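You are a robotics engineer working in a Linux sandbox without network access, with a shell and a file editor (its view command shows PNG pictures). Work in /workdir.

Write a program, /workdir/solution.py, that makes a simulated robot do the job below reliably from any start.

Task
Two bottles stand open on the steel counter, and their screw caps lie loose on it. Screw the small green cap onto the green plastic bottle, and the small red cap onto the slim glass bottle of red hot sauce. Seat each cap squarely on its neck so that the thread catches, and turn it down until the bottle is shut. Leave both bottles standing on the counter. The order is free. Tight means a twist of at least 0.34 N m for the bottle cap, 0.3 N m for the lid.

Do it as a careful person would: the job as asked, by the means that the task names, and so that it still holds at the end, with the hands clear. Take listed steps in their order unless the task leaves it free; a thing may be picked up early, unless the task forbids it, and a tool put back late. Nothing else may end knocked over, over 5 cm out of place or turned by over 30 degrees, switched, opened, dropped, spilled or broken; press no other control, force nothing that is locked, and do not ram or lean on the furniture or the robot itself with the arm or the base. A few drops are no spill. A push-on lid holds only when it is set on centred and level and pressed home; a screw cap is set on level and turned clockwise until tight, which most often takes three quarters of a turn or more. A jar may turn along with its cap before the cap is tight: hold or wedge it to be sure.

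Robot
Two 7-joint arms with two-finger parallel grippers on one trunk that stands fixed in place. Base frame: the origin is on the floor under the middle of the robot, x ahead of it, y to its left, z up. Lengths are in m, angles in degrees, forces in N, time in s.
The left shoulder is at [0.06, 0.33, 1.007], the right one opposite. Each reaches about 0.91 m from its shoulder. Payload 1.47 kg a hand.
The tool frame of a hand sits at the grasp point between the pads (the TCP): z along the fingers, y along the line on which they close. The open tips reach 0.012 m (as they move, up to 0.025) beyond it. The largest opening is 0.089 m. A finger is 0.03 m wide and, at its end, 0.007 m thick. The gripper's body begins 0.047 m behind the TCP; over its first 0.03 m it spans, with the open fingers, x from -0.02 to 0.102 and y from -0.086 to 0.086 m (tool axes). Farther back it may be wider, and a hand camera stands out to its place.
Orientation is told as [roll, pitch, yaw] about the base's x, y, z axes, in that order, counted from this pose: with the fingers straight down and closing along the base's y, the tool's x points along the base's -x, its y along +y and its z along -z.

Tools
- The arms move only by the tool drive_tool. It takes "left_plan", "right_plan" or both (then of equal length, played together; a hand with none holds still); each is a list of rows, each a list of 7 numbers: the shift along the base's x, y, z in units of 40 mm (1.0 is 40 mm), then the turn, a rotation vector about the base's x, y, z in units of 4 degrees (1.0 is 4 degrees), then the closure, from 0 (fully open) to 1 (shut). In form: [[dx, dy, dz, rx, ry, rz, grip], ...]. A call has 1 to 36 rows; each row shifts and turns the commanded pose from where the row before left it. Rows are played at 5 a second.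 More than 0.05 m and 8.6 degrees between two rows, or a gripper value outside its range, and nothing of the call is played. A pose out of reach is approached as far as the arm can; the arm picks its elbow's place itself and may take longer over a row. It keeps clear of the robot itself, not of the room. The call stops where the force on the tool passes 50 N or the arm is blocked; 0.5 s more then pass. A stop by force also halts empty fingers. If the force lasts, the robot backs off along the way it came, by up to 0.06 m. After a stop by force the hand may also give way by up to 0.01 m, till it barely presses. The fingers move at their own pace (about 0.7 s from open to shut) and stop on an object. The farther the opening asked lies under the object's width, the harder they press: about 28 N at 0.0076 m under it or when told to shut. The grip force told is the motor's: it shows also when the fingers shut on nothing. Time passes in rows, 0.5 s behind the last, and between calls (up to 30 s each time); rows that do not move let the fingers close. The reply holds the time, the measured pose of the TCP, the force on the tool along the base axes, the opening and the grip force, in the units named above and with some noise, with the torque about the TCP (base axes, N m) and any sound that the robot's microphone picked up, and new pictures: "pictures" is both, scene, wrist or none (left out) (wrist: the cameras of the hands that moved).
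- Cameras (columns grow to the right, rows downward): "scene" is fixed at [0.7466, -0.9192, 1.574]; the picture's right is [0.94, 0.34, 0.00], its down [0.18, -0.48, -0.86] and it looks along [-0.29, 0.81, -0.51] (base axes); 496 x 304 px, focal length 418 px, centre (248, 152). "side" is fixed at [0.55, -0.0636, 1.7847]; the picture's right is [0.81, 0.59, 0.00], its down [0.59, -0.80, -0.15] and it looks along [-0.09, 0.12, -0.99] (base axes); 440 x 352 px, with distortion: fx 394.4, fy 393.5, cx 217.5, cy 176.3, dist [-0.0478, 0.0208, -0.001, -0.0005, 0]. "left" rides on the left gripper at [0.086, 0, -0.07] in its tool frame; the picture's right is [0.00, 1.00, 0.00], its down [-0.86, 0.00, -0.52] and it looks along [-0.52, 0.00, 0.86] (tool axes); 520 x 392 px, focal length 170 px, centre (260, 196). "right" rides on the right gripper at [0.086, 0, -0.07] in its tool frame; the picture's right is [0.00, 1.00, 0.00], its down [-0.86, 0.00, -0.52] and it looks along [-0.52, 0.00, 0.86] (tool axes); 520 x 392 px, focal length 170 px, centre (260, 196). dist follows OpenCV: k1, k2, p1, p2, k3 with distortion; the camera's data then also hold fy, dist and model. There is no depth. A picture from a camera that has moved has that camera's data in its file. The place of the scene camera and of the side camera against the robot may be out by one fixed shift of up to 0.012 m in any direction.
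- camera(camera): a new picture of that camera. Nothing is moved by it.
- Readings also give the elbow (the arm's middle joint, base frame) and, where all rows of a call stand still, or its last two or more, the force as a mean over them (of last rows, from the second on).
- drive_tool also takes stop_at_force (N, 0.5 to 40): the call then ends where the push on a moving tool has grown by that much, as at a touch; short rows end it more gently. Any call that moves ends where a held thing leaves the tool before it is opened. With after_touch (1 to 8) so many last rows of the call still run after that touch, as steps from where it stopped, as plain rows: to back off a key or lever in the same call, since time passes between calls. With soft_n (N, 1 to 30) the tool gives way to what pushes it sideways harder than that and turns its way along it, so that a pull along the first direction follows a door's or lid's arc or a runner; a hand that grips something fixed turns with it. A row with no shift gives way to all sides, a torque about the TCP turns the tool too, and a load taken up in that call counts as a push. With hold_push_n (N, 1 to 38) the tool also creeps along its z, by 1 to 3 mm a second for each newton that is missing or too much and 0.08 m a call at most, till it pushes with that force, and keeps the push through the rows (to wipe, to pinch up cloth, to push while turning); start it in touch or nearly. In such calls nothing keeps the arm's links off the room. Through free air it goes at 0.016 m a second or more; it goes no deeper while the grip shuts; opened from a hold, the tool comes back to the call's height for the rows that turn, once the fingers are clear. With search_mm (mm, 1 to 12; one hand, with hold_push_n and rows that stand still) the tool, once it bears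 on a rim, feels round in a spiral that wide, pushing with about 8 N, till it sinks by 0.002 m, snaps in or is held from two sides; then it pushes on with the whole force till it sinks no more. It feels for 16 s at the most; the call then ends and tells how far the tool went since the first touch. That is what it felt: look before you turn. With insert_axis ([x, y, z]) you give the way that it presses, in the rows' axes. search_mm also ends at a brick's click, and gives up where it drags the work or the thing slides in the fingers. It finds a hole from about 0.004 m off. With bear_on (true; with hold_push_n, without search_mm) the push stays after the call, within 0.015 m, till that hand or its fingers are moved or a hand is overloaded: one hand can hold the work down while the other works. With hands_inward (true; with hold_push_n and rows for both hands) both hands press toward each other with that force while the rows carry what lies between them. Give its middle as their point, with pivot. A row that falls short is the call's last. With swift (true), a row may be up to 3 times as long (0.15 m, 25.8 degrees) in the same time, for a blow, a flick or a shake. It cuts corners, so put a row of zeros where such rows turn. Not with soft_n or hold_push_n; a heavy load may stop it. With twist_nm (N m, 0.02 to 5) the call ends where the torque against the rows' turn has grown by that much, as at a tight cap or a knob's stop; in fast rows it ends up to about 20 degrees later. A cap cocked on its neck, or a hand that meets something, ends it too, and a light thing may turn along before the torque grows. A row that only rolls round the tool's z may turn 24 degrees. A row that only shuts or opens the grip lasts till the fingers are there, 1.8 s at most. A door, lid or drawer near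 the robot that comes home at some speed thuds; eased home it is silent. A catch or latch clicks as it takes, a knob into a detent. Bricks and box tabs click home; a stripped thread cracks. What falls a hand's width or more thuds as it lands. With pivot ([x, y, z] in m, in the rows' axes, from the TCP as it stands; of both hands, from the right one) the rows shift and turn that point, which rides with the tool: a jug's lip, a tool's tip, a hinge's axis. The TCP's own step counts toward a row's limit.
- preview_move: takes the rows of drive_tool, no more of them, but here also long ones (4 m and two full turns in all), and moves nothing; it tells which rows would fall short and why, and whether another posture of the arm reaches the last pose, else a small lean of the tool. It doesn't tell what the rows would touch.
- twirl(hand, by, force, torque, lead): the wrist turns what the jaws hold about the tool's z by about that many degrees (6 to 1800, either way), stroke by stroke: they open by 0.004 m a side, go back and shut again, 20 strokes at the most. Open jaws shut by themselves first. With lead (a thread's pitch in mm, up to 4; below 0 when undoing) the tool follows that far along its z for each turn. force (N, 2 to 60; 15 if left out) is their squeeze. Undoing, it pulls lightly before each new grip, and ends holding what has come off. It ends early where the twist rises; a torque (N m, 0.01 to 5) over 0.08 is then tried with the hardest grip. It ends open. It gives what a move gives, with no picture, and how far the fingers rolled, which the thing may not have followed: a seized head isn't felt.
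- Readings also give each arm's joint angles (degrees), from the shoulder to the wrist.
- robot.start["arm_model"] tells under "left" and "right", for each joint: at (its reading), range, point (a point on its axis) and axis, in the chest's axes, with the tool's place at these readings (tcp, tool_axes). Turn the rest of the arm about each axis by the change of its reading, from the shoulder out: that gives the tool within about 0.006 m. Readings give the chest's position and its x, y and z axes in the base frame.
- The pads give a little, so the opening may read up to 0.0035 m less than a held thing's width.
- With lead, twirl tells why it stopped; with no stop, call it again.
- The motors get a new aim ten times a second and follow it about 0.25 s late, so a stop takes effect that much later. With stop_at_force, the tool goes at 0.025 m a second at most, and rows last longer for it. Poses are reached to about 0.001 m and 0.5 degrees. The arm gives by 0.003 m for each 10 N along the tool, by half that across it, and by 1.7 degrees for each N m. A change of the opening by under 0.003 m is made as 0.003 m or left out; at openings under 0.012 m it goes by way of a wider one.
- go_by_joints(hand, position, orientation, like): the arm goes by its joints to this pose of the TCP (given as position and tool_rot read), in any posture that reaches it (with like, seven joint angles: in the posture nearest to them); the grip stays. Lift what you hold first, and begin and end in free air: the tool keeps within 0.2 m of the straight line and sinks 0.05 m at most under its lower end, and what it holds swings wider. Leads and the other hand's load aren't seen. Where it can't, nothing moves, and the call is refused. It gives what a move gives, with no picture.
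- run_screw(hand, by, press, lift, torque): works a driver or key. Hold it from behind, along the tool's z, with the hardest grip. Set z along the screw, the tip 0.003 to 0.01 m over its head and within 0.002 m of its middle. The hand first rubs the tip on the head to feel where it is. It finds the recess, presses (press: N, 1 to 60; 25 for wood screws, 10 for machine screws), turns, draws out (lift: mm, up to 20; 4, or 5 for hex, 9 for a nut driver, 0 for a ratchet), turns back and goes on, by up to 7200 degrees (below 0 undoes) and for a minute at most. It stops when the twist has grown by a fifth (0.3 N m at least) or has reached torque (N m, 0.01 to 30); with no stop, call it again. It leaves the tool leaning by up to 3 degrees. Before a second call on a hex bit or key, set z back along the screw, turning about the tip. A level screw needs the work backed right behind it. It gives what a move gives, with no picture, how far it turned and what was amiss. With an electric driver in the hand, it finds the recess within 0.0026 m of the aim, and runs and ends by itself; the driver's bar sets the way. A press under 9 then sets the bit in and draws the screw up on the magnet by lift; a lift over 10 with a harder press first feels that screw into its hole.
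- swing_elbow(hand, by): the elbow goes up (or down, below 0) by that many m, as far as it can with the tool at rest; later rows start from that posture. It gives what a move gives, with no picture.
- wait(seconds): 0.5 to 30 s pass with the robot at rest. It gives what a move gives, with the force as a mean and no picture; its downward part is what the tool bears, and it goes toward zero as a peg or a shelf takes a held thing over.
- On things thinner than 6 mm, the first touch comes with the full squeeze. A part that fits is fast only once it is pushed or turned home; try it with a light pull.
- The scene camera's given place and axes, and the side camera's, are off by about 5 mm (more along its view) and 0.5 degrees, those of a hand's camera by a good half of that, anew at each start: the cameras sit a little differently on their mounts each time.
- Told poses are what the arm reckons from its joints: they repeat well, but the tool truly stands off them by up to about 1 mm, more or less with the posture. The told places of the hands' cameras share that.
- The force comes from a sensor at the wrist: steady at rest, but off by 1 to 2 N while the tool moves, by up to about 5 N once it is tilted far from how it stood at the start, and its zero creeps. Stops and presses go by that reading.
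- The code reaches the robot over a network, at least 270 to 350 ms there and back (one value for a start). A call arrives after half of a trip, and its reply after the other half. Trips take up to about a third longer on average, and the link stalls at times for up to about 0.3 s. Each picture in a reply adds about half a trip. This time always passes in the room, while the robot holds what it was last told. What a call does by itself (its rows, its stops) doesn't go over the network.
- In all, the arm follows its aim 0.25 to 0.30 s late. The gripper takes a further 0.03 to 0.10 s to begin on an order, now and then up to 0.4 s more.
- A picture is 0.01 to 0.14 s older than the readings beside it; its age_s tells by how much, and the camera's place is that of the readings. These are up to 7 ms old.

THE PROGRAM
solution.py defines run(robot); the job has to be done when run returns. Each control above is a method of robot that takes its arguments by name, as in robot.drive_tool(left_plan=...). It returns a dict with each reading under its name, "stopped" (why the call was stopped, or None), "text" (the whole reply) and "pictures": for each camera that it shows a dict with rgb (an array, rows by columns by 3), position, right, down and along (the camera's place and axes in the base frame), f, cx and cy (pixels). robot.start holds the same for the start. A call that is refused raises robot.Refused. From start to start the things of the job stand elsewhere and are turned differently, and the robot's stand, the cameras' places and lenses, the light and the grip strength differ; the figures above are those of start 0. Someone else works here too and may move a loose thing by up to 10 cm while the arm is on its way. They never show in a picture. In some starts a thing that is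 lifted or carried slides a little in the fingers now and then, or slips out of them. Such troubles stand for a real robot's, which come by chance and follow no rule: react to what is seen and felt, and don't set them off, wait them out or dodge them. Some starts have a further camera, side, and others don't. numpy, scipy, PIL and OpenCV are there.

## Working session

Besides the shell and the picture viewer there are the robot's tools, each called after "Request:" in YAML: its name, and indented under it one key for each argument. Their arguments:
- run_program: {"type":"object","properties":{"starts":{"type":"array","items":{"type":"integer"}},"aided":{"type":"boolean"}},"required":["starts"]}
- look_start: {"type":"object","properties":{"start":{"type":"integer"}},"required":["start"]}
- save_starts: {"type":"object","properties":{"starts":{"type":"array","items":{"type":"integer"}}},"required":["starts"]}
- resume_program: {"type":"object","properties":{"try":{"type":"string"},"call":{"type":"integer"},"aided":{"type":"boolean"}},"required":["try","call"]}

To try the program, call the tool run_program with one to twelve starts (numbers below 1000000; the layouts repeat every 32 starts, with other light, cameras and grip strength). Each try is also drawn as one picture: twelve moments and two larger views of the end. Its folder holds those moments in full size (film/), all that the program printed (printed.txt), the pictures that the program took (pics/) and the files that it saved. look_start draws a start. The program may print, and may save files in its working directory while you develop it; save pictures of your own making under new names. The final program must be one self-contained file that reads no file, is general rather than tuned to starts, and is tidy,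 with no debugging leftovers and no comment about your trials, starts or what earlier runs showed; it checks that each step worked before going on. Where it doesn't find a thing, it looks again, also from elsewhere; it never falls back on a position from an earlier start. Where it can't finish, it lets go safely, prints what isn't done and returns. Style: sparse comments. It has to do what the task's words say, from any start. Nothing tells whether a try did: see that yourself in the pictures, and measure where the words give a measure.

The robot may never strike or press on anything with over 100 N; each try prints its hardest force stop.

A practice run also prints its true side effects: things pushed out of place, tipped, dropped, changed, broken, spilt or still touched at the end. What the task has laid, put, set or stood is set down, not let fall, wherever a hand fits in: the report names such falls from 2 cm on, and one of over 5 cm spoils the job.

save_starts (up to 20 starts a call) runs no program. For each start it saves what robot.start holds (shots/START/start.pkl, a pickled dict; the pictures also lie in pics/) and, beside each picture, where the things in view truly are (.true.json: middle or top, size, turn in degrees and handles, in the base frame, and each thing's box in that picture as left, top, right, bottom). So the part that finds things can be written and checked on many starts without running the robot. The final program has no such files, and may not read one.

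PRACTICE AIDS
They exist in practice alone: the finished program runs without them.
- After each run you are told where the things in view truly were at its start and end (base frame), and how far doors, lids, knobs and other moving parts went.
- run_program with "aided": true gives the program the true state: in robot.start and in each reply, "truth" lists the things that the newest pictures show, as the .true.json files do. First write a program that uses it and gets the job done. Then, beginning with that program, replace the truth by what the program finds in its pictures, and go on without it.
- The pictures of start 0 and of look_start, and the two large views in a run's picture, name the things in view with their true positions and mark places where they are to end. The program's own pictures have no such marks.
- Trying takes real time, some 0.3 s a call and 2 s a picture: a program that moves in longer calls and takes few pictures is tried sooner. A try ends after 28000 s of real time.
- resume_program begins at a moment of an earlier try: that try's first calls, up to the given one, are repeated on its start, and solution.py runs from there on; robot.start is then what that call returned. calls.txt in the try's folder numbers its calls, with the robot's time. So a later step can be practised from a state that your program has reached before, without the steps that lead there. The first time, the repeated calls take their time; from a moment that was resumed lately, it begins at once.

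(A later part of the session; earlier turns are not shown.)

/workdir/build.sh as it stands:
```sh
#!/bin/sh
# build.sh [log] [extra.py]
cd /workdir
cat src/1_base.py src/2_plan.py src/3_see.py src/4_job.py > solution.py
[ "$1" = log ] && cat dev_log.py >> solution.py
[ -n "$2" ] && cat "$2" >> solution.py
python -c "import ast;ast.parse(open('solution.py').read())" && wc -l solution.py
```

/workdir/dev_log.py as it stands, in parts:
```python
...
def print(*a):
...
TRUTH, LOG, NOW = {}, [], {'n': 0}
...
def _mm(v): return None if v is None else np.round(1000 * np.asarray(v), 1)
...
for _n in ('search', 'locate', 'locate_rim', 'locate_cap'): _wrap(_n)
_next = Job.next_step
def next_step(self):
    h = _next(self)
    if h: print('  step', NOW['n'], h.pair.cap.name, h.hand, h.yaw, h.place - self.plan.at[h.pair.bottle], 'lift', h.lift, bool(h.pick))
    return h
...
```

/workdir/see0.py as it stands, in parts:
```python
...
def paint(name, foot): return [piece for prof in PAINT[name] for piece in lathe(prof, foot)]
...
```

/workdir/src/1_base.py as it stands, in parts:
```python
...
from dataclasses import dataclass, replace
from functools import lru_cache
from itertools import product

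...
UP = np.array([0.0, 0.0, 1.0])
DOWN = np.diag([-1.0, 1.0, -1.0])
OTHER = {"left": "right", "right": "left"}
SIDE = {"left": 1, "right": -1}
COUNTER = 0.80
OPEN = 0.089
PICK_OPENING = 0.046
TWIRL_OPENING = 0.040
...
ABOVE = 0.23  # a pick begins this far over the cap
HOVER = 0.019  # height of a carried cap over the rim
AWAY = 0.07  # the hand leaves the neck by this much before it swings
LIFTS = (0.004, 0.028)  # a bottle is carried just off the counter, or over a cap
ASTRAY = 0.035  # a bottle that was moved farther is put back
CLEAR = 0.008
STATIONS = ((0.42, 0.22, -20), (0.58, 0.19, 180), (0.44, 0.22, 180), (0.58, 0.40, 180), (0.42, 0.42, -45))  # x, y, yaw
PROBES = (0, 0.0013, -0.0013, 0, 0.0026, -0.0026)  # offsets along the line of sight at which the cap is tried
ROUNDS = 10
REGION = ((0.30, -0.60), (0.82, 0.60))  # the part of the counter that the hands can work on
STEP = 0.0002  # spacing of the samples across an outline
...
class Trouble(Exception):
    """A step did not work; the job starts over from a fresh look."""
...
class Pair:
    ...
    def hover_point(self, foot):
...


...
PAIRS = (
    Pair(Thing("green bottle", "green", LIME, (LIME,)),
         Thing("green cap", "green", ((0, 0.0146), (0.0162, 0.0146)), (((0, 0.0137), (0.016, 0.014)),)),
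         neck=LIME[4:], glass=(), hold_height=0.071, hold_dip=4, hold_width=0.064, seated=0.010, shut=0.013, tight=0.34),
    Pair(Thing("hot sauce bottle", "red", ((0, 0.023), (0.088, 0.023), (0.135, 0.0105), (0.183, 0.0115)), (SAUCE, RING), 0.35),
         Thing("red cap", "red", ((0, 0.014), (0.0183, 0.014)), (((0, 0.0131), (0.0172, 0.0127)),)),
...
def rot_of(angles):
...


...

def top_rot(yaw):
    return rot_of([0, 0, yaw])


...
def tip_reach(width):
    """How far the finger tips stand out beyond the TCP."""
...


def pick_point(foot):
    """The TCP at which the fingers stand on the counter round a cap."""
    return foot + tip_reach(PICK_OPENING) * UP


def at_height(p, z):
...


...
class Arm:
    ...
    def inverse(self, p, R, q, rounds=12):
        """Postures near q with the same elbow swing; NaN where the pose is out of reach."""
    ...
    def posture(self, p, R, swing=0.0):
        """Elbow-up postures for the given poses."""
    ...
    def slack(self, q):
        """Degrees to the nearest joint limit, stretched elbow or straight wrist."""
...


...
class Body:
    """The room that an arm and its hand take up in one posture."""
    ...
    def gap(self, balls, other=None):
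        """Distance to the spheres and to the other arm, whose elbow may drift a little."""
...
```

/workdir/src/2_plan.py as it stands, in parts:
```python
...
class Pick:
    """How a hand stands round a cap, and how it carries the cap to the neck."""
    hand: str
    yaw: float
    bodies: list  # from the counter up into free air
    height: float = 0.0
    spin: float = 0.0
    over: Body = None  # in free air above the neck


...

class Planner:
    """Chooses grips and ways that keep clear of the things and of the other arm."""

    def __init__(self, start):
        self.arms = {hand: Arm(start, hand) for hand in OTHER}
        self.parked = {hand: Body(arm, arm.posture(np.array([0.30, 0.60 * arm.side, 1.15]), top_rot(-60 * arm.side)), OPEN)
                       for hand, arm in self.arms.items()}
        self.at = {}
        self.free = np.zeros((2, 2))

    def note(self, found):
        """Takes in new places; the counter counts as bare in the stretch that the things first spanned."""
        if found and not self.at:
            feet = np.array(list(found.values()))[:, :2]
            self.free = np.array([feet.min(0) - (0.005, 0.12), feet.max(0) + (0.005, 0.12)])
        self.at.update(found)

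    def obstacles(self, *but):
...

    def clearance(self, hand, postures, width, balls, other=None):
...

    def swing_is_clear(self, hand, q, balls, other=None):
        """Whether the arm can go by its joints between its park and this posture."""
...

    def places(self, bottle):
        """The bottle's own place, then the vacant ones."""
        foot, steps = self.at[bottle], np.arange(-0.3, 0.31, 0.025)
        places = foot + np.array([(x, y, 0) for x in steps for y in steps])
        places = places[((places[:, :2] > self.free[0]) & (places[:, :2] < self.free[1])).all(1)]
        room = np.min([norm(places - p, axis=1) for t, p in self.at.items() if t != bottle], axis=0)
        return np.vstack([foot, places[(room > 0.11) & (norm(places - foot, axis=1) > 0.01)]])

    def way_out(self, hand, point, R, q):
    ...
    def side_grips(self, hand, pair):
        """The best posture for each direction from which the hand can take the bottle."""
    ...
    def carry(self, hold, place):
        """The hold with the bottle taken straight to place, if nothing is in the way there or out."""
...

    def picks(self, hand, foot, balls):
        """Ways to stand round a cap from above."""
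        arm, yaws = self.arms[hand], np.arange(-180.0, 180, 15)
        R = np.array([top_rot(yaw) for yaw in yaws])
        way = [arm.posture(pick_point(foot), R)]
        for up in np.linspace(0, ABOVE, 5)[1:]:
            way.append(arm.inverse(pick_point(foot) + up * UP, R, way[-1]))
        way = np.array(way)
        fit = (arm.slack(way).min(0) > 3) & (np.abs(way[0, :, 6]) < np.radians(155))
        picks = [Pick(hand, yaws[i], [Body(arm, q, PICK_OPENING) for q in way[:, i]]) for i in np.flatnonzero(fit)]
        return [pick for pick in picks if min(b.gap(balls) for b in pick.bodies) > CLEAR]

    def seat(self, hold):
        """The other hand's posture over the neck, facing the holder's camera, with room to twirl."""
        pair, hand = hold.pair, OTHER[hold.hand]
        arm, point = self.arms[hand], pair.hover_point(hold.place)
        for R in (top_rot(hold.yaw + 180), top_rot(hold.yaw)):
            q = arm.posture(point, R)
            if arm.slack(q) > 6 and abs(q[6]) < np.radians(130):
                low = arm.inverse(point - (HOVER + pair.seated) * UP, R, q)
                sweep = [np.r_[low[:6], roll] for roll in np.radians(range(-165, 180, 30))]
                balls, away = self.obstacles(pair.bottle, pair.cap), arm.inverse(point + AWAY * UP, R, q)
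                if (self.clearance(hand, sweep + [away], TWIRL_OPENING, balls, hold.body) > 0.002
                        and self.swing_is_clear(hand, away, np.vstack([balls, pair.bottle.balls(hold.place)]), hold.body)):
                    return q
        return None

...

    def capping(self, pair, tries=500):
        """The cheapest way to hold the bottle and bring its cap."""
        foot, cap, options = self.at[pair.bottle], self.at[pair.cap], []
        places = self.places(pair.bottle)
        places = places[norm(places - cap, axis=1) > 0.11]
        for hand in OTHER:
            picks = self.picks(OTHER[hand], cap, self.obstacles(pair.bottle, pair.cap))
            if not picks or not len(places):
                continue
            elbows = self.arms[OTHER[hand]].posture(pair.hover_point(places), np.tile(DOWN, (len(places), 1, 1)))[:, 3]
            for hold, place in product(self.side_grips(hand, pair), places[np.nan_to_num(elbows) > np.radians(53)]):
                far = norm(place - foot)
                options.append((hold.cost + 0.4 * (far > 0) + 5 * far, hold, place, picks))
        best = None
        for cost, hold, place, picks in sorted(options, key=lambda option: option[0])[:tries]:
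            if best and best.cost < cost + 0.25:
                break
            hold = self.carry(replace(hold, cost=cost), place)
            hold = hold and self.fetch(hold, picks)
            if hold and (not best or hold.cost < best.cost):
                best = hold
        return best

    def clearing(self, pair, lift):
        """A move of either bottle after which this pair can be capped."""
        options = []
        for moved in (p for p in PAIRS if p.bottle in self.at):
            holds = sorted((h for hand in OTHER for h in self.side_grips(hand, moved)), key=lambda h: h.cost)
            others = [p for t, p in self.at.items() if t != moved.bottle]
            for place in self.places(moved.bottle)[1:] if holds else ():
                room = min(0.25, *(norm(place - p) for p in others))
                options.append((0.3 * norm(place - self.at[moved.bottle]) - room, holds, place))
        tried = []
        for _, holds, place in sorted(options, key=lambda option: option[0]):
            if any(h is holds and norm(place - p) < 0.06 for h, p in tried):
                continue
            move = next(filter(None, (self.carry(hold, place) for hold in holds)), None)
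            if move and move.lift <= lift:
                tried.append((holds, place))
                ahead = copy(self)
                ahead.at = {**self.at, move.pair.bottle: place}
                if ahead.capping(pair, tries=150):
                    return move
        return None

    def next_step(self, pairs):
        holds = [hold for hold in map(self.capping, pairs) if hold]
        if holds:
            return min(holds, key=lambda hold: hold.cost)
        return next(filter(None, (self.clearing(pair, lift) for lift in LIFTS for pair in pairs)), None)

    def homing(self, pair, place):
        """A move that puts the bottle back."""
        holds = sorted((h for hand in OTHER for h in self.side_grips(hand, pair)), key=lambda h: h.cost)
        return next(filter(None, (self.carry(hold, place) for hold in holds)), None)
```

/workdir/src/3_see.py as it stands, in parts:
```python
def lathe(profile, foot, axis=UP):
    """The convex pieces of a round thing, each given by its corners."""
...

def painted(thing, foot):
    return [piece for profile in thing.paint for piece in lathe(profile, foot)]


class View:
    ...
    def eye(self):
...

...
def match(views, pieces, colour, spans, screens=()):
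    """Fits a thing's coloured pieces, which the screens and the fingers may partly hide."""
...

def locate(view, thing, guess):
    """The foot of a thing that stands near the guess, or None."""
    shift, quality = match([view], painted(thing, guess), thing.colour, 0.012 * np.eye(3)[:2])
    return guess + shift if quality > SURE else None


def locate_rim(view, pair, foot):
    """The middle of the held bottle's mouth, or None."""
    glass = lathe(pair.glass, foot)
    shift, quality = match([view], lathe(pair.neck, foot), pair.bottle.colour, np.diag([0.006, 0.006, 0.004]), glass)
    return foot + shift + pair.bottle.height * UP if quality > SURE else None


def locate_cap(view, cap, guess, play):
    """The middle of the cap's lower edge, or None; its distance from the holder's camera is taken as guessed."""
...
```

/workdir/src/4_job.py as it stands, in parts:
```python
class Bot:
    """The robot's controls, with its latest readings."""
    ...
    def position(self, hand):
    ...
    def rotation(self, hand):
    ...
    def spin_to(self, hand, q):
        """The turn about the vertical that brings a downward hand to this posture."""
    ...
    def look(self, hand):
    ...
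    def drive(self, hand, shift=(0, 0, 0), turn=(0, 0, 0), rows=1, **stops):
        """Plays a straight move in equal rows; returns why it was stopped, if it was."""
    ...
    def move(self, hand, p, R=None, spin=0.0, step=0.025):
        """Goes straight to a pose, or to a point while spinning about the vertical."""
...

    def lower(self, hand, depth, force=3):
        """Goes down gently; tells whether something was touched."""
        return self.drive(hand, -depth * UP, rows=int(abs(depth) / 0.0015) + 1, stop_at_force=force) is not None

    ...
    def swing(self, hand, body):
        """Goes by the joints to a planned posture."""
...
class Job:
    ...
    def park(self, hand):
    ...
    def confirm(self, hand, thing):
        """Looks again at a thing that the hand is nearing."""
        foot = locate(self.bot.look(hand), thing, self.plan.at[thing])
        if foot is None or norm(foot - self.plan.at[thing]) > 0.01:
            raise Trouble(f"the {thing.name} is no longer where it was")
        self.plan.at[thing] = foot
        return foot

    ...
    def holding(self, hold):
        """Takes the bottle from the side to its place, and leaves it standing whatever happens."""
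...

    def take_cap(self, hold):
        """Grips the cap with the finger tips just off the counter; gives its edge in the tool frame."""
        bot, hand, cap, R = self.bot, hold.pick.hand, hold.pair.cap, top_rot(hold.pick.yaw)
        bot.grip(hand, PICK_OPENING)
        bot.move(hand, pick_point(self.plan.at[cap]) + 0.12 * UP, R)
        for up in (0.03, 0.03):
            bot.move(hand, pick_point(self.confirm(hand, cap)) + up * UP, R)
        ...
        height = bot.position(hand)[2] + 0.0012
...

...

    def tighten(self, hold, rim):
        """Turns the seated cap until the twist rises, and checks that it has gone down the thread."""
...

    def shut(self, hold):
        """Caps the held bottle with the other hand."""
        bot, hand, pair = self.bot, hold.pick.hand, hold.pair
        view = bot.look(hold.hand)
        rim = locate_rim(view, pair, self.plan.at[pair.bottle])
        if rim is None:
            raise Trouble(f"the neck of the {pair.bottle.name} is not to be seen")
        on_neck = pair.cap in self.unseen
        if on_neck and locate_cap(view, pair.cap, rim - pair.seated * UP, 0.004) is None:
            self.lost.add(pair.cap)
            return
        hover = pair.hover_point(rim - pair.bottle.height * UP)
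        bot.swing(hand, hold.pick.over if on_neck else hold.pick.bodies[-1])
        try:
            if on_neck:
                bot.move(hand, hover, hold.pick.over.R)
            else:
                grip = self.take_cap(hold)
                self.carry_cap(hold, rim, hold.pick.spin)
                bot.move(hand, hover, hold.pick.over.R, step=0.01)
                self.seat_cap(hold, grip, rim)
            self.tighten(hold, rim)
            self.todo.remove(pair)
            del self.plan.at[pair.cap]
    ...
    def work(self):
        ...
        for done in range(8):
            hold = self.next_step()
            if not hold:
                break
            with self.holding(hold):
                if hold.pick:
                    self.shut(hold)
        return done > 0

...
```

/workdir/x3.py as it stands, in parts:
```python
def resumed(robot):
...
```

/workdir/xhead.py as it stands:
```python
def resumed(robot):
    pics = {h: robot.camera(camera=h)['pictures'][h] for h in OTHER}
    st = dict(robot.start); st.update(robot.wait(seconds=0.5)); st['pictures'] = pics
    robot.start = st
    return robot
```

```bash
cd /workdir && cat xhead.py > x3.py; cat >> x3.py <<'E'
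def run(robot):
    bot = Bot(resumed(robot))
    hand = min(OTHER, key=bot.width); bot.closure = {h: float(h == hand) for h in OTHER}
    p0 = bot.position(hand)
    def say(tag): print('  ', tag, _mm(bot.position(hand) - p0), bot.now[hand + '_tool_rot'], bot.now[hand + '_wrist_force'], bot.now['time_s'], bot.now['stopped'])
    say('start')
    for rows, f in ((6, 3), (6, 3), (12, 3), (12, 3), (12, 2), (20, 3), (6, 5), (12, 5)):
        bot.drive(hand, -0.008 * UP, rows=rows, stop_at_force=f); say(f'down {rows} {f}')
        bot.move(hand, p0 + (0.01, 0, 0.0)); bot.move(hand, p0); say('up')
    raise SystemExit
E
./build.sh log x3.py
```

```text
1077 solution.py
```

Request:
resume_program:
  try: "runs/020_start7"
  call: 30

```text
start 7: the program ran to its end; ended at 99 s after 27 calls; force stops 0; side effects: hot sauce is still touched; picture: runs/024_start7/film.png
truly, at the start (base frame, m): lime juice bottle middle [0.512, -0.242, 0.871], turned 76.0 degrees; hot sauce bottle middle [0.564, -0.078, 0.891], turned -11.0 degrees; lid middle [0.58, 0.28, 0.809], turned 180.0 degrees; bottle cap middle [0.58, -0.18, 0.808], turned 180.0 degrees
truly, at the end (base frame, m): lime juice bottle middle [0.512, -0.242, 0.871], turned 76.0 degrees; hot sauce bottle middle [0.513, -0.077, 0.892], turned -10.0 degrees; bottle cap middle [0.58, -0.18, 0.808], turned 180.0 degrees; right counter drawer middle [0.654, -0.103, 0.676], slid to 0.0 (shut 0.0, open 0.38); slice of bread middle [0.811, -0.213, 0.81]; slice of cheese middle [0.85, -0.025, 0.811]; slice of cheese middle [0.85, -0.025, 0.808]; side plate middle [0.85, -0.025, 0.81], turned 180.0 degrees; slice of tomato middle [0.795, 0.14, 0.808], turned 180.0 degrees; lid middle [0.58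, 0.28, 0.809], turned 180.0 degrees; slice of bread middle [0.811, -0.329, 0.81]; slice of tomato middle [0.795, 0.21, 0.808], turned -140.0 degrees; slice of cucumber middle [0.865, 0.13, 0.807], turned 180.0 degrees; bread tray middle [0.87, -0.27, 0.807], turned 180.0 degrees; slice of bread middle [0.926, -0.212, 0.81]
truly, parts that move: right counter drawer slides from 0 (shut) to 380 (open) mm: 0 at the start, 0 to 0 on the way, 0 at the end
```

```bash
cd /workdir && cat runs/024_start7/dev.txt
```

```text
   start [0. 0. 0.] [-0.5, 86.9, 154.6] [-0.1, 0.0, 0.7] 67.1 None
   down 6 3 [ 0.1 -0.1  0. ] [-1.0, 86.9, 154.1] [0.4, -0.2, 0.6] 68.6 stopped in row 3 (right hand): the force on the tool changed by as much as was asked; the commanded pose now lies on the row's line, as far along as the tool got
   up [-0.7 -0.1 -0.2] [-0.9, 86.9, 154.2] [0.2, -0.2, 0.5] 70.8 None
   down 6 3 [-0.7 -0.1 -0.2] [-0.8, 86.9, 154.3] [0.6, -0.4, 0.5] 72.3 stopped in row 3 (right hand): the force on the tool changed by as much as was asked; the commanded pose now lies on the row's line, as far along as the tool got
   up [-0.2  0.8 -0.1] [-0.8, 86.9, 154.3] [0.4, 0.1, 0.7] 74.5 None
   down 12 3 [ 0.2  0.5 -0.1] [-0.9, 86.9, 154.2] [0.5, 0.0, 0.9] 76.2 stopped in row 4 (right hand): the force on the tool changed by as much as was asked; the commanded pose now lies on the row's line, as far along as the tool got
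   up [ 0.   0.5 -0.2] [-0.1, 86.9, 155.0] [0.5, -0.5, 0.7] 78.3 None
   down 12 3 [ 0.2  0.6 -0.2] [-0.8, 86.9, 154.3] [0.6, -0.1, 0.6] 80.2 stopped in row 5 (right hand): the force on the tool changed by as much as was asked; the commanded pose now lies on the row's line, as far along as the tool got
   up [ 0.1  0.2 -0.3] [-0.8, 86.9, 154.3] [0.2, 0.2, 1.0] 82.4 None
   down 12 2 [ 0.5 -0.1 -0.3] [-0.7, 86.9, 154.4] [0.5, 0.0, 1.5] 83.9 stopped in row 3 (right hand): the force on the tool changed by as much as was asked; the commanded pose now lies on the row's line, as far along as the tool got
   up [-1.4  0.5  0.2] [1.0, 86.8, 156.1] [0.2, -0.1, -1.7] 86.3 None
   down 20 3 [-0.6  0.3 -0.1] [-0.5, 86.9, 154.6] [0.1, -0.3, 0.6] 88.3 stopped in row 5 (right hand): the force on the tool changed by as much as was asked; the commanded pose now lies on the row's line, as far along as the tool got
   up [-0.5  1.  -0.3] [-0.6, 86.8, 154.5] [0.1, 0.0, 0.5] 90.5 None
   down 6 5 [-0.2  0.9 -0.3] [-0.8, 86.9, 154.3] [0.6, -0.3, 0.5] 92.1 stopped in row 4 (right hand): the force on the tool changed by as much as was asked; the commanded pose now lies on the row's line, as far along as the tool got
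   up [-0.3  0.2  0. ] [1.4, 86.8, 156.5] [0.2, -0.1, -1.5] 94.3 None
   down 12 5 [ 0.   1.4 -0.1] [-0.7, 86.9, 154.4] [0.2, -0.1, 0.3] 96.4 stopped in row 6 (right hand): the force on the tool changed by as much as was asked; the commanded pose now lies on the row's line, as far along as the tool got
   up [-0.9  0.9 -0.2] [-0.6, 86.8, 154.6] [-0.1, 0.3, 0.6] 98.7 None
```

```bash
cd /workdir && mkdir -p bak/v1 && cp src/*.py dev_log.py bak/v1/
python - <<'E'
import re
def sub(path, old, new, count=1):
    s=open(path).read(); assert s.count(old)>=1, (path, old); open(path,'w').write(s.replace(old,new,count))
B='src/1_base.py'
sub(B,'''HOVER = 0.019  # height of a carried cap over the rim
AWAY = 0.07  # the hand leaves the neck by this much before it swings
''','''LOW = 0.04  # the hand tilts this far over the cap
TILTS = (-33, 55)  # a cap is tipped over by taking it at the first and setting it down at the second
HOVER = 0.03  # height of a carried cap over the rim
AWAY = 0.06  # the hand leaves the neck by this much before it swings
''')
sub(B,'''PROBES = (0, 0.0013, -0.0013, 0, 0.0026, -0.0026)  # offsets along the line of sight at which the cap is tried
ROUNDS = 10
''','''PROBES = (0, 0.0012, -0.0012, 0.0001)  # offsets along the pads at which the cap is tried
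ROUNDS = 6
''')
sub(B,'''def top_rot(yaw):
    return rot_of([0, 0, yaw])
''','''def top_rot(yaw, tilt=0):
    """Fingers down; a tilt raises the camera's side."""
    return rot_of(np.stack(np.broadcast_arrays(0, tilt, yaw), -1))
''')
sub(B,'''def pick_point(foot):
    """The TCP at which the fingers stand on the counter round a cap."""
    return foot + tip_reach(PICK_OPENING) * UP
''','''def pick_point(foot, R=DOWN):
    """The TCP at which the fingers stand on the counter round a cap."""
    depth = (0.015 * np.abs(R[..., 2, :1]) - 0.018) / R[..., 2, 2:]
    return foot + 0.018 * UP + (depth - tip_reach(PICK_OPENING)) * R[..., 2]
''')
P='src/2_plan.py'
sub(P,'''    """How a hand stands round a cap, and how it carries the cap to the neck."""
    hand: str
    yaw: float
    bodies: list  # from the counter up into free air
    height: float = 0.0
    spin: float = 0.0
    over: Body = None  # in free air above the neck
''','''    """How a hand stands round a cap, and how it carries the cap away."""
    hand: str
    yaw: float
    tilt: float
    bodies: list  # from the counter up into free air
    height: float = 0.0
    spin: float = 0.0
    over: Body = None  # in free air above where the cap goes


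@dataclass
class Shift:
    """A cap's move to another place on the counter, and how it will lie there."""
    cap: Thing
    pick: Pick
    release: Pick
    place: np.ndarray
    top: np.ndarray
''')
sub(P,'''        self.at = {}
        self.free''','''        self.at = {}
        self.top = {}  # where the closed end of a cap points, if not up
        self.free''')
sub(P,'''    def places(self, bottle):
        """The bottle's own place, then the vacant ones."""
        foot, steps = self.at[bottle], np.arange(-0.3, 0.31, 0.025)
        places = foot + np.array([(x, y, 0) for x in steps for y in steps])
        places = places[((places[:, :2] > self.free[0]) & (places[:, :2] < self.free[1])).all(1)]
        room = np.min([norm(places - p, axis=1) for t, p in self.at.items() if t != bottle], axis=0)
        return np.vstack([foot, places[(room > 0.11) & (norm(places - foot, axis=1) > 0.01)]])
''','''    def is_free(self, places):
        return ((places[..., :2] > self.free[0]) & (places[..., :2] < self.free[1])).all(-1)

    def room(self, thing, places):
        """How far the places are from all other things."""
        return np.min([norm(places - p, axis=-1) for t, p in self.at.items() if t != thing], axis=0, initial=1.0)

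    def places(self, thing):
        """The thing's own place, then the vacant ones."""
        foot, steps = self.at[thing], np.arange(-0.3, 0.31, 0.025)
        places = at_height(foot + np.array([(x, y, 0) for x in steps for y in steps]), COUNTER)
        vacant = self.is_free(places) & (self.room(thing, places) > 0.11) & (norm(places - foot, axis=1) > 0.01)
        return np.vstack([foot, places[vacant]])
''')
s=open(P).read()
a=s.index('    def picks(self'); b=s.index('    def seat(self')
s=s[:a]+'''    def picks(self, hand, foot, balls, tilt=0, yaws=range(-180, 180, 15)):
        """Ways to come down over a cap and to stand round it, upright or tilted."""
        arm, R = self.arms[hand], top_rot(yaws)
        way = [arm.posture(pick_point(foot) + ABOVE * UP, R)]
        steps = [(up, 0) for up in np.linspace(ABOVE, LOW, 4)[1:]] + [(LOW, tilt * k / 3) for k in (1, 2, 3) if tilt]
        for up, angle in [*steps, (0, tilt)]:
            R = top_rot(yaws, angle)
            way.insert(0, arm.inverse(pick_point(foot, R) + up * UP, R, way[0]))
        way = np.array(way)
        fit = (arm.slack(way).min(0) > 3) & (np.abs(way[..., 6]).max(0) < np.radians(160))
        picks = [Pick(hand, yaws[i], tilt, [Body(arm, q, PICK_OPENING) for q in way[:, i]]) for i in np.flatnonzero(fit)]
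        return [pick for pick in picks if min(b.gap(balls) for b in pick.bodies) > CLEAR]

    def route(self, pick, over, heights, balls, other=None):
        """The pick with the lowest carry that takes its cap to below a posture, if there is one."""
        arm, start = self.arms[pick.hand], pick.bodies[-1]
        spin = arm.side * (over.q[6] - over.q[0] - start.q[6] + start.q[0])
        parts = np.linspace(0, 1, int(norm(over.p - start.p) / 0.03 + abs(spin) / 0.4) + 3)[:, None]
        R = Rotation.from_rotvec(parts * spin * UP).as_matrix() @ start.R
        for height in heights if self.swing_is_clear(pick.hand, start.q, balls, other) else ():
            line = at_height(start.p + parts * (over.p - start.p), height - 0.012)  # the cap may hang low
            way = arm.inverse(line, R, start.q + parts * (over.q - start.q))
            if self.clearance(pick.hand, way, 0.03, balls, other) > CLEAR:
                return replace(pick, height=height, spin=np.degrees(spin), over=over)
        return None

'''+s[b:]
a=s.index('    def seat(self'); b=s.index('    def capping(self')
s=s[:a]+'''    def over_neck(self, hold):
        """The other hand's posture high over the neck, if it has room to twirl there."""
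        pair, hand = hold.pair, OTHER[hold.hand]
        arm, point = self.arms[hand], pair.hover_point(hold.place)
        for R in (top_rot(hold.yaw + 180), top_rot(hold.yaw)):
            q = arm.posture(point, R)
            if arm.slack(q) > 6 and abs(q[6]) < np.radians(130):
                low = arm.inverse(point - (HOVER + pair.seated) * UP, R, q)
                sweep = [np.r_[low[:6], roll] for roll in np.radians(range(-165, 180, 30))]
                balls, away = self.obstacles(pair.bottle, pair.cap), arm.inverse(point + AWAY * UP, R, q)
                if (self.clearance(hand, sweep + [away], TWIRL_OPENING, balls, hold.body) > 0.002
                        and self.swing_is_clear(hand, away, np.vstack([balls, pair.bottle.balls(hold.place)]), hold.body)):
                    return Body(arm, away, OPEN)
        return None

    def fetch(self, hold, picks):
        """The hold with the pick that best brings the cap over the held bottle."""
        pair = hold.pair
        balls = np.vstack([self.obstacles(pair.bottle, pair.cap), pair.bottle.balls(hold.place)])
        gaps = [p.bodies[0].gap(balls, hold.body) for p in picks]
        over = self.over_neck(hold) if max(gaps) > CLEAR else None
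        if over is None:
            return None
        costs = [40 * max(0, 0.03 - gap) + 0.15 * abs(p.bodies[0].q[6] - over.q[6]) for p, gap in zip(picks, gaps)]
        for i in [i for i in np.argsort(costs) if gaps[i] > CLEAR][:6]:
            if min(b.gap(balls, hold.body) for b in picks[i].bodies) > CLEAR:
                pick = self.route(picks[i], over, over.p[2] - np.array([0.055, 0.03, 0]), balls, hold.body)
                if pick:
                    return replace(hold, pick=pick, cost=hold.cost + costs[i])
        return None

'''+s[b:]
a=s.index('    def clearing(self'); b=s.index('    def homing(self')
s=s[:a]+'''    def shifts(self, cap, tipping):
        """Ways to take a cap to a vacant place, as it lies or tipped a quarter turn towards upright."""
        foot, top, balls = self.at[cap], self.top.get(cap, UP), self.obstacles(cap)
        yaws, tilts = range(-180, 180, 15), (TILTS if tipping else (0, 0))
        if abs(top[2]) < 0.5:
            yaws, tilts = np.degrees(np.arctan2(-top[1], -top[0])) + np.array([0] if tipping else [0, 180]), (0, tilts[1])
        if tilts[0] and not self.is_free(foot):
            return
        picks = {hand: self.picks(hand, foot, balls, tilts[0], yaws) for hand in OTHER}
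        places = self.places(cap)[1:]
        costs = norm(places - foot, axis=1) + 2 * np.abs(places[:, 0] - self.cap_line) - 2 * np.minimum(self.room(cap, places), 0.2)
        for place, hand in product(spread(places[np.argsort(costs)], 0.07), (hand for hand in OTHER if picks[hand])):
            arm = self.arms[hand]
            releases = self.picks(hand, place, balls, tilts[1])
            ease = {id(p): min(40, arm.slack(np.array([b.q for b in p.bodies])).min()) / 40
                    + min(0.04, p.bodies[0].gap(balls)) / 0.02 for p in picks[hand] + releases}
            ways = sorted(product(picks[hand], releases), key=lambda way: 0.15 * abs(way[0].bodies[-1].q[6] - way[1].bodies[-1].q[6])
                          - ease[id(way[0])] - ease[id(way[1])])
            for pick, release in ways[:6]:
                over = release.bodies[-1]
                pick = self.route(pick, over, over.p[2] - np.array([0.17, 0.09, 0]), balls)
                if pick and self.swing_is_clear(hand, over.q, balls):
                    turned = top_rot(release.yaw, pick.tilt + 90 * tipping) @ top_rot(pick.yaw, pick.tilt).T @ top
                    yield Shift(cap, pick, release, place, turned)
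                    break

    def advance(self, pair, tries=500):
        """Caps the bottle, or tips its cap if that does not lie upright."""
        if pair.cap in self.top:
            return next(self.shifts(pair.cap, tipping=True), None)
        return self.capping(pair, tries)

    def imagine(self, thing, place, top=None):
        ahead = copy(self)
        ahead.at, ahead.top = {**self.at, thing: place}, dict(self.top)
        if thing in self.top:
            ahead.top[thing] = top
        return ahead

    def fetching(self, pair):
        """A move of the cap after which the work on this pair can advance."""
        for shift in islice(self.shifts(pair.cap, tipping=False), 8):
            if self.imagine(pair.cap, shift.place, shift.top).advance(pair, tries=150):
                return shift
        return None

    def clearing(self, pair, lift, helps):
        """A move of either bottle after which the planner finds what helps this pair."""
        options = []
        for moved in (p for p in PAIRS if p.bottle in self.at):
            holds = sorted((h for hand in OTHER for h in self.side_grips(hand, moved)), key=lambda h: h.cost)
            for place in self.places(moved.bottle)[1:] if holds else ():
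                room = min(0.25, self.room(moved.bottle, place))
                options.append((0.3 * norm(place - self.at[moved.bottle]) - room, holds, place))
        tried = []
        for _, holds, place in sorted(options, key=lambda option: option[0]):
            if any(h is holds and norm(place - p) < 0.06 for h, p in tried):
                continue
            move = next(filter(None, (self.carry(hold, place) for hold in holds)), None)
            if move and move.lift <= lift:
                tried.append((holds, place))
                if helps(self.imagine(move.pair.bottle, place), pair):
                    return move
        return None

    def steps(self, pairs):
        """Candidates for the next step, from the most direct to the most roundabout."""
        direct = [step for step in map(self.advance, pairs) if step]
        yield from sorted(direct, key=lambda step: getattr(step, "cost", 0))
        yield from (self.clearing(pair, LIFTS[0], partial(Planner.advance, tries=150)) for pair in pairs)
        yield from map(self.fetching, pairs)
        yield from (self.clearing(pair, LIFTS[1], partial(Planner.advance, tries=150)) for pair in pairs)
        yield from (self.clearing(pair, LIFTS[1], Planner.fetching) for pair in pairs)

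    def next_step(self, pairs):
        return next(filter(None, self.steps(pairs)), None)

'''+s[b:]
s=s.replace('''            self.free = np.array([feet.min(0) - (0.005, 0.12), feet.max(0) + (0.005, 0.12)])
''','''            self.free = np.array([feet.min(0) - (0.005, 0.12), feet.max(0) + (0.005, 0.12)])
            self.cap_line = feet[-1, 0]
''')
s=s.replace('''class Planner:''','''def spread(places, gap):
    """The places in their order, less those that lie near an earlier one."""
    kept = []
    for place in places:
        if all(norm(place - other) > gap for other in kept):
            kept.append(place)
    return kept


class Planner:''')
open(P,'w').write(s)
sub(B,'from functools import lru_cache\nfrom itertools import product','from functools import lru_cache, partial\nfrom itertools import islice, product')

S='src/3_see.py'
sub(S,'''def painted(thing, foot):
    return [piece for profile in thing.paint for piece in lathe(profile, foot)]
''','''def middle(thing, foot, top):
    """The centre of a thing that stands on an end or lies on its side."""
    return foot + (thing.height / 2 if abs(top[2]) > 0.5 else thing.radius) * UP


def painted(thing, foot, top=UP):
    base = middle(thing, foot, top) - thing.height / 2 * top
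    return [piece for profile in thing.paint for piece in lathe(profile, base, top)]
''')
sub(S,'''def locate(view, thing, guess):
    """The foot of a thing that stands near the guess, or None."""
    shift, quality = match([view], painted(thing, guess), thing.colour, 0.012 * np.eye(3)[:2])
''','''def locate(view, thing, guess, top):
    """The foot of a thing that stands near the guess, or None."""
    shift, quality = match([view], painted(thing, guess, top), thing.colour, 0.012 * np.eye(3)[:2])
''')
sub(S,'''def locate_rim(view, pair, foot):
    """The middle of the held bottle's mouth, or None."""
    glass = lathe(pair.glass, foot)
    shift, quality = match([view], lathe(pair.neck, foot), pair.bottle.colour, np.diag([0.006, 0.006, 0.004]), glass)
''','''def locate_rim(views, pair, foot, part, screens=()):
    """The middle of the held bottle's mouth, or None."""
    screens = [*lathe(pair.glass, foot), *screens]
    shift, quality = match(views, lathe(part, foot), pair.bottle.colour, np.diag([0.006, 0.006, 0.004]), screens)
''')

J='src/4_job.py'
sub(J,'''    def lower(self, hand, depth, force=3):''','''    def settle(self, hand, p):
        """Nudges the hand until it stands closely over a point."""
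        self.move(hand, p, step=0.008)
        for _ in range(6):
            miss = at_height(p - self.position(hand), 0)
            if norm(miss) < 0.0004:
                break
            self.drive(hand, 0.8 * miss)

    def lower(self, hand, depth, force=3):''')
sub(J,'''locate(self.bot.look(hand), thing, self.plan.at[thing])''','''locate(self.bot.look(hand), thing, self.plan.at[thing], self.plan.top.get(thing, UP))''')
s=open(J).read()
a=s.index('    def take_cap(self'); b=s.index('    def tighten(self')
s=s[:a]+'''    def take_cap(self, pick, cap):
        """Grips the cap with the finger tips just off the counter; gives its foot in the tool frame."""
        bot, hand, upright, R = self.bot, pick.hand, top_rot(pick.yaw), top_rot(pick.yaw, pick.tilt)
        bot.grip(hand, PICK_OPENING)
        bot.move(hand, pick_point(self.plan.at[cap]) + 0.12 * UP, upright)
        bot.move(hand, pick_point(self.confirm(hand, cap)) + LOW * UP, upright)
        point = pick_point(self.confirm(hand, cap), R)
        bot.move(hand, point + LOW * UP, R)
        if not bot.lower(hand, LOW + 0.007) or bot.position(hand)[2] > point[2] + 0.012:
            raise Trouble(f"the fingers did not find the counter round the {cap.name}")
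        height = bot.position(hand)[2] + 0.0012
        if not pick.tilt:
            point = self.confirm(hand, cap)
        bot.move(hand, at_height(point, height), R)
        bot.grip(hand, 0)
        if not bot.holds(hand, 2 * cap.radius):
            raise Trouble(f"the {cap.name} is not between the fingers")
        return (self.plan.at[cap] - bot.position(hand)) @ bot.rotation(hand) * (1, 0, 1)

    def rise(self, pick):
        """Takes the fingers off the counter and sets the hand upright."""
        bot, hand = self.bot, pick.hand
        if pick.tilt and bot.rotation(hand)[2, 2] > -0.99:
            bot.move(hand, bot.position(hand) + LOW * UP, step=0.012)
            bot.move(hand, bot.position(hand), top_rot(pick.yaw))

    def carry_cap(self, pick, goal, spin):
        bot, hand = self.bot, pick.hand
        bot.move(hand, at_height(bot.position(hand), pick.height), step=0.018)
        bot.move(hand, at_height(goal, pick.height), spin=spin)

    def set_down(self, release, place):
        """Lowers the held cap until it or the fingers meet the counter."""
        bot, hand, R = self.bot, release.hand, top_rot(release.yaw, release.tilt)
        bot.move(hand, pick_point(place) + LOW * UP, top_rot(release.yaw), step=0.018)
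        bot.move(hand, pick_point(place, R) + LOW * UP, R)
        bot.lower(hand, LOW + 0.004)

    @contextmanager
    def reaching(self, pick, body, cap):
        """Swings the hand in; afterwards lays back a cap that is still held, lets go and withdraws."""
        bot, hand = self.bot, pick.hand
        bot.swing(hand, body)
        try:
            yield
        except Trouble:
            if bot.holds(hand, 2 * cap.radius):
                self.rise(pick)
                self.carry_cap(pick, self.plan.at[cap], bot.spin_to(hand, pick.bodies[-1].q))
                self.set_down(pick, self.plan.at[cap])
            raise
        finally:
            bot.grip(hand, PICK_OPENING)
            bot.move(hand, at_height(bot.position(hand), max(pick.over.p[2], pick.bodies[-1].p[2])))
            bot.grip(hand, OPEN)
            self.park(hand)

    def shift_cap(self, shift):
        pick, cap = shift.pick, shift.cap
        with self.reaching(pick, pick.bodies[-1], cap):
            self.take_cap(pick, cap)
            self.rise(pick)
            self.carry_cap(pick, shift.place, pick.spin)
            self.set_down(shift.release, shift.place)
            self.bot.grip(pick.hand, PICK_OPENING)
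            self.plan.at[cap], self.plan.top[cap] = shift.place, shift.top
            if shift.top[2] > 0.5:
                del self.plan.top[cap]
            self.rise(shift.release)

    def sight_neck(self, hold, grip, rim, screens):
        """Looks past the held cap at the neck from two sides; gives the TCP that puts the cap's edge on the rim."""
        bot, hand, pair, views = self.bot, hold.pick.hand, hold.pair, []
        foot = rim - pair.bottle.height * UP
        spin = np.copysign(90, -SIDE[hand] * hold.pick.over.q[6])
        bot.move(hand, at_height(bot.position(hand), pair.hover_point(foot)[2]), step=0.008)
        for R in (Rotation.from_rotvec(spin * UP, degrees=True).as_matrix() @ hold.pick.over.R, hold.pick.over.R):
            bot.move(hand, pair.hover_point(foot), R)
            views.append(bot.look(hand))
        edge = locate_cap(views[-1], pair.cap, bot.position(hand) + bot.rotation(hand) @ grip - 0.005 * UP, 0.009)
        if edge is None or not bot.holds(hand, 2 * pair.cap.radius):
            raise Trouble(f"the {pair.cap.name} is not seen between the fingers")
        mouth = locate_rim(views, pair, foot, pair.bottle.paint[-1], [*screens, *lathe(pair.cap.profile, edge)])
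        if mouth is None:
            raise Trouble(f"the neck of the {pair.bottle.name} is not seen from above")
        return at_height(mouth - bot.rotation(hand) @ grip, rim[2] + bot.position(hand)[2] - edge[2])

    def seat_cap(self, hold, grip, rim, screens):
        """Lets the cap down over the neck onto the thread; where it meets the rim, feels for the way in."""
        bot, hand, pair = self.bot, hold.pick.hand, hold.pair
        for offset in PROBES:
            point = self.sight_neck(hold, grip, rim, screens)
            bot.settle(hand, point + 0.005 * UP + offset * bot.rotation(hand)[:, 0])
            touched = bot.lower(hand, pair.seated + 0.01)
            if offset == PROBES[-1] and bot.position(hand)[2] > point[2] - 0.004:
                bot.drive(hand, rows=3, hold_push_n=6, search_mm=5)
            if touched and bot.position(hand)[2] < point[2] - pair.seated + 0.004:
                return
        raise Trouble(f"the {pair.cap.name} does not go over the neck")

'''+s[b:]
a=s.index('    def shut(self'); b=s.index('    def next_step(self')
s=s[:a]+'''    def shut(self, hold):
        """Caps the held bottle with the other hand."""
        bot, pick, pair = self.bot, hold.pick, hold.pair
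        view = bot.look(hold.hand)
        rim = locate_rim([view], pair, self.plan.at[pair.bottle], pair.neck)
        if rim is None:
            raise Trouble(f"the neck of the {pair.bottle.name} is not to be seen")
        on_neck = pair.cap in self.unseen
        if on_neck and locate_cap(view, pair.cap, rim - pair.seated * UP, 0.004) is None:
            self.lost.add(pair.cap)
            return
        with self.reaching(pick, pick.over if on_neck else pick.bodies[-1], pair.cap):
            if on_neck:
                bot.move(pick.hand, pair.hover_point(rim - pair.bottle.height * UP), pick.over.R)
            else:
                grip = self.take_cap(pick, pair.cap)
                self.carry_cap(pick, rim, pick.spin)
                self.seat_cap(hold, grip, rim, view.hand())
            self.tighten(hold, rim)
            self.todo.remove(pair)
            del self.plan.at[pair.cap]

'''+s[b:]
s=s.replace('''            hold = self.next_step()
            if not hold:
                break
            with self.holding(hold):
                if hold.pick:
                    self.shut(hold)
''','''            step = self.next_step()
            if not step:
                break
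            if isinstance(step, Shift):
                self.shift_cap(step)
                return True
            with self.holding(step):
                if step.pick:
                    self.shut(step)
''')
open(J,'w').write(s)
D='dev_log.py'
sub(D,'''    if h: print('  step',''','''    if isinstance(h, Shift): print('  shift', NOW['n'], h.cap.name, h.pick.hand, 'from', self.plan.at[h.cap], self.plan.top.get(h.cap), h.pick.yaw, h.pick.tilt, 'to', h.place, h.top, h.release.yaw, h.release.tilt, 'height %.3f' % h.pick.height)
    elif h: print('  step',''')
sub(D,'''_next = Job.next_step''','''_settle = Bot.settle
def settle(self, hand, p):
    n = NOW['n']; _settle(self, hand, p); print('   settle', NOW['n'] - n, _mm(self.position(hand) - p))
Bot.settle = settle
_sight = Job.sight_neck
def sight(self, hold, grip, rim, screens):
    out = _sight(self, hold, grip, rim, screens); R = self.bot.rotation(hold.pick.hand)
    u = [u for e in LOG[-1:] for u in e['uses'] if u[0] == 'locate_cap'][-1]
    print('   sight grip', _mm(grip), 'cap-reckoned', _mm((u[3] - u[2][0] - 0.005 * UP) @ R), 'point-rim', _mm((out - rim) @ R)); return out
Job.sight_neck = sight
_next = Job.next_step''')
E
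./build.sh log; cat tplan.py
```

```text
1193 solution.py
import pickle, json, glob, time, sys
exec(open('src/1_base.py').read()+open('src/2_plan.py').read())
np.set_printoptions(precision=3,suppress=True,linewidth=200)
NM={'lime juice bottle':PAIRS[0].bottle,'bottle cap':PAIRS[0].cap,'hot sauce bottle':PAIRS[1].bottle,'lid':PAIRS[1].cap}
def load(i):
    s=pickle.load(open(f'shots/{i}/start.pkl','rb')); at={}
    for f in glob.glob(f'shots/{i}/pics/*.true.json'):
        for t in json.load(open(f))['things']:
            if t['name'] in NM: at[NM[t['name']]]=np.r_[t['centre'][:2],0.8]
    if PAIRS[0].cap not in at: at[PAIRS[0].cap]=at[PAIRS[1].cap]-(0,0.46,0)
    return s,at
if __name__=='__main__':
  rng=np.random.default_rng(int(sys.argv[3]) if len(sys.argv)>3 else 0)
  for i in range(int(sys.argv[1]),int(sys.argv[2])):
    s,at=load(i)
    xy=np.array(list(at.values()))[:,:2]
    if len(sys.argv)>3:
        x0=at[PAIRS[1].cap][0]
        while True:
            t=list(at)[rng.integers(4)]; a=rng.uniform(0,6.28); p=at[t]+rng.uniform(0.04,0.1)*np.array([np.cos(a),np.sin(a),0])
            if x0-0.08<p[0]<x0+0.13 and all(np.linalg.norm(p-v)>t.radius+k.radius+0.015 for k,v in at.items() if k!=t): at[t]=p; break
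        xy=np.vstack([xy,p[:2]])
    P=Planner(s); P.at=dict(at); P.free=(xy.min(0)-(0.005,0.12),xy.max(0)+(0.005,0.12))
    todo=list(PAIRS); msg=''; t=time.time()
    while todo:
        h=P.next_step(todo)
        if not h: msg+=' NO PLAN!!! '+str({k.name:v[:2] for k,v in P.at.items()}); break
        sh=(h.place-P.at[h.pair.bottle])[:2]*100
        msg+=f' | {h.pair.cap.colour[0]} {h.hand[0]} y{h.yaw:.0f} c{h.cost:.1f}'+(f' sh{sh.round().astype(int)}' if sh.any() else '')+(' HIGH' if h.lift>0.01 else '')
        if h.pick:
            msg+=f' h{h.pick.height:.2f} sp{h.pick.spin:.0f}'; todo.remove(h.pair); del P.at[h.pair.cap]
        else: msg+=' CLEARING'
        P.at[h.pair.bottle]=h.place
    print(i,msg,f'{time.time()-t:.1f}s',flush=True)
```

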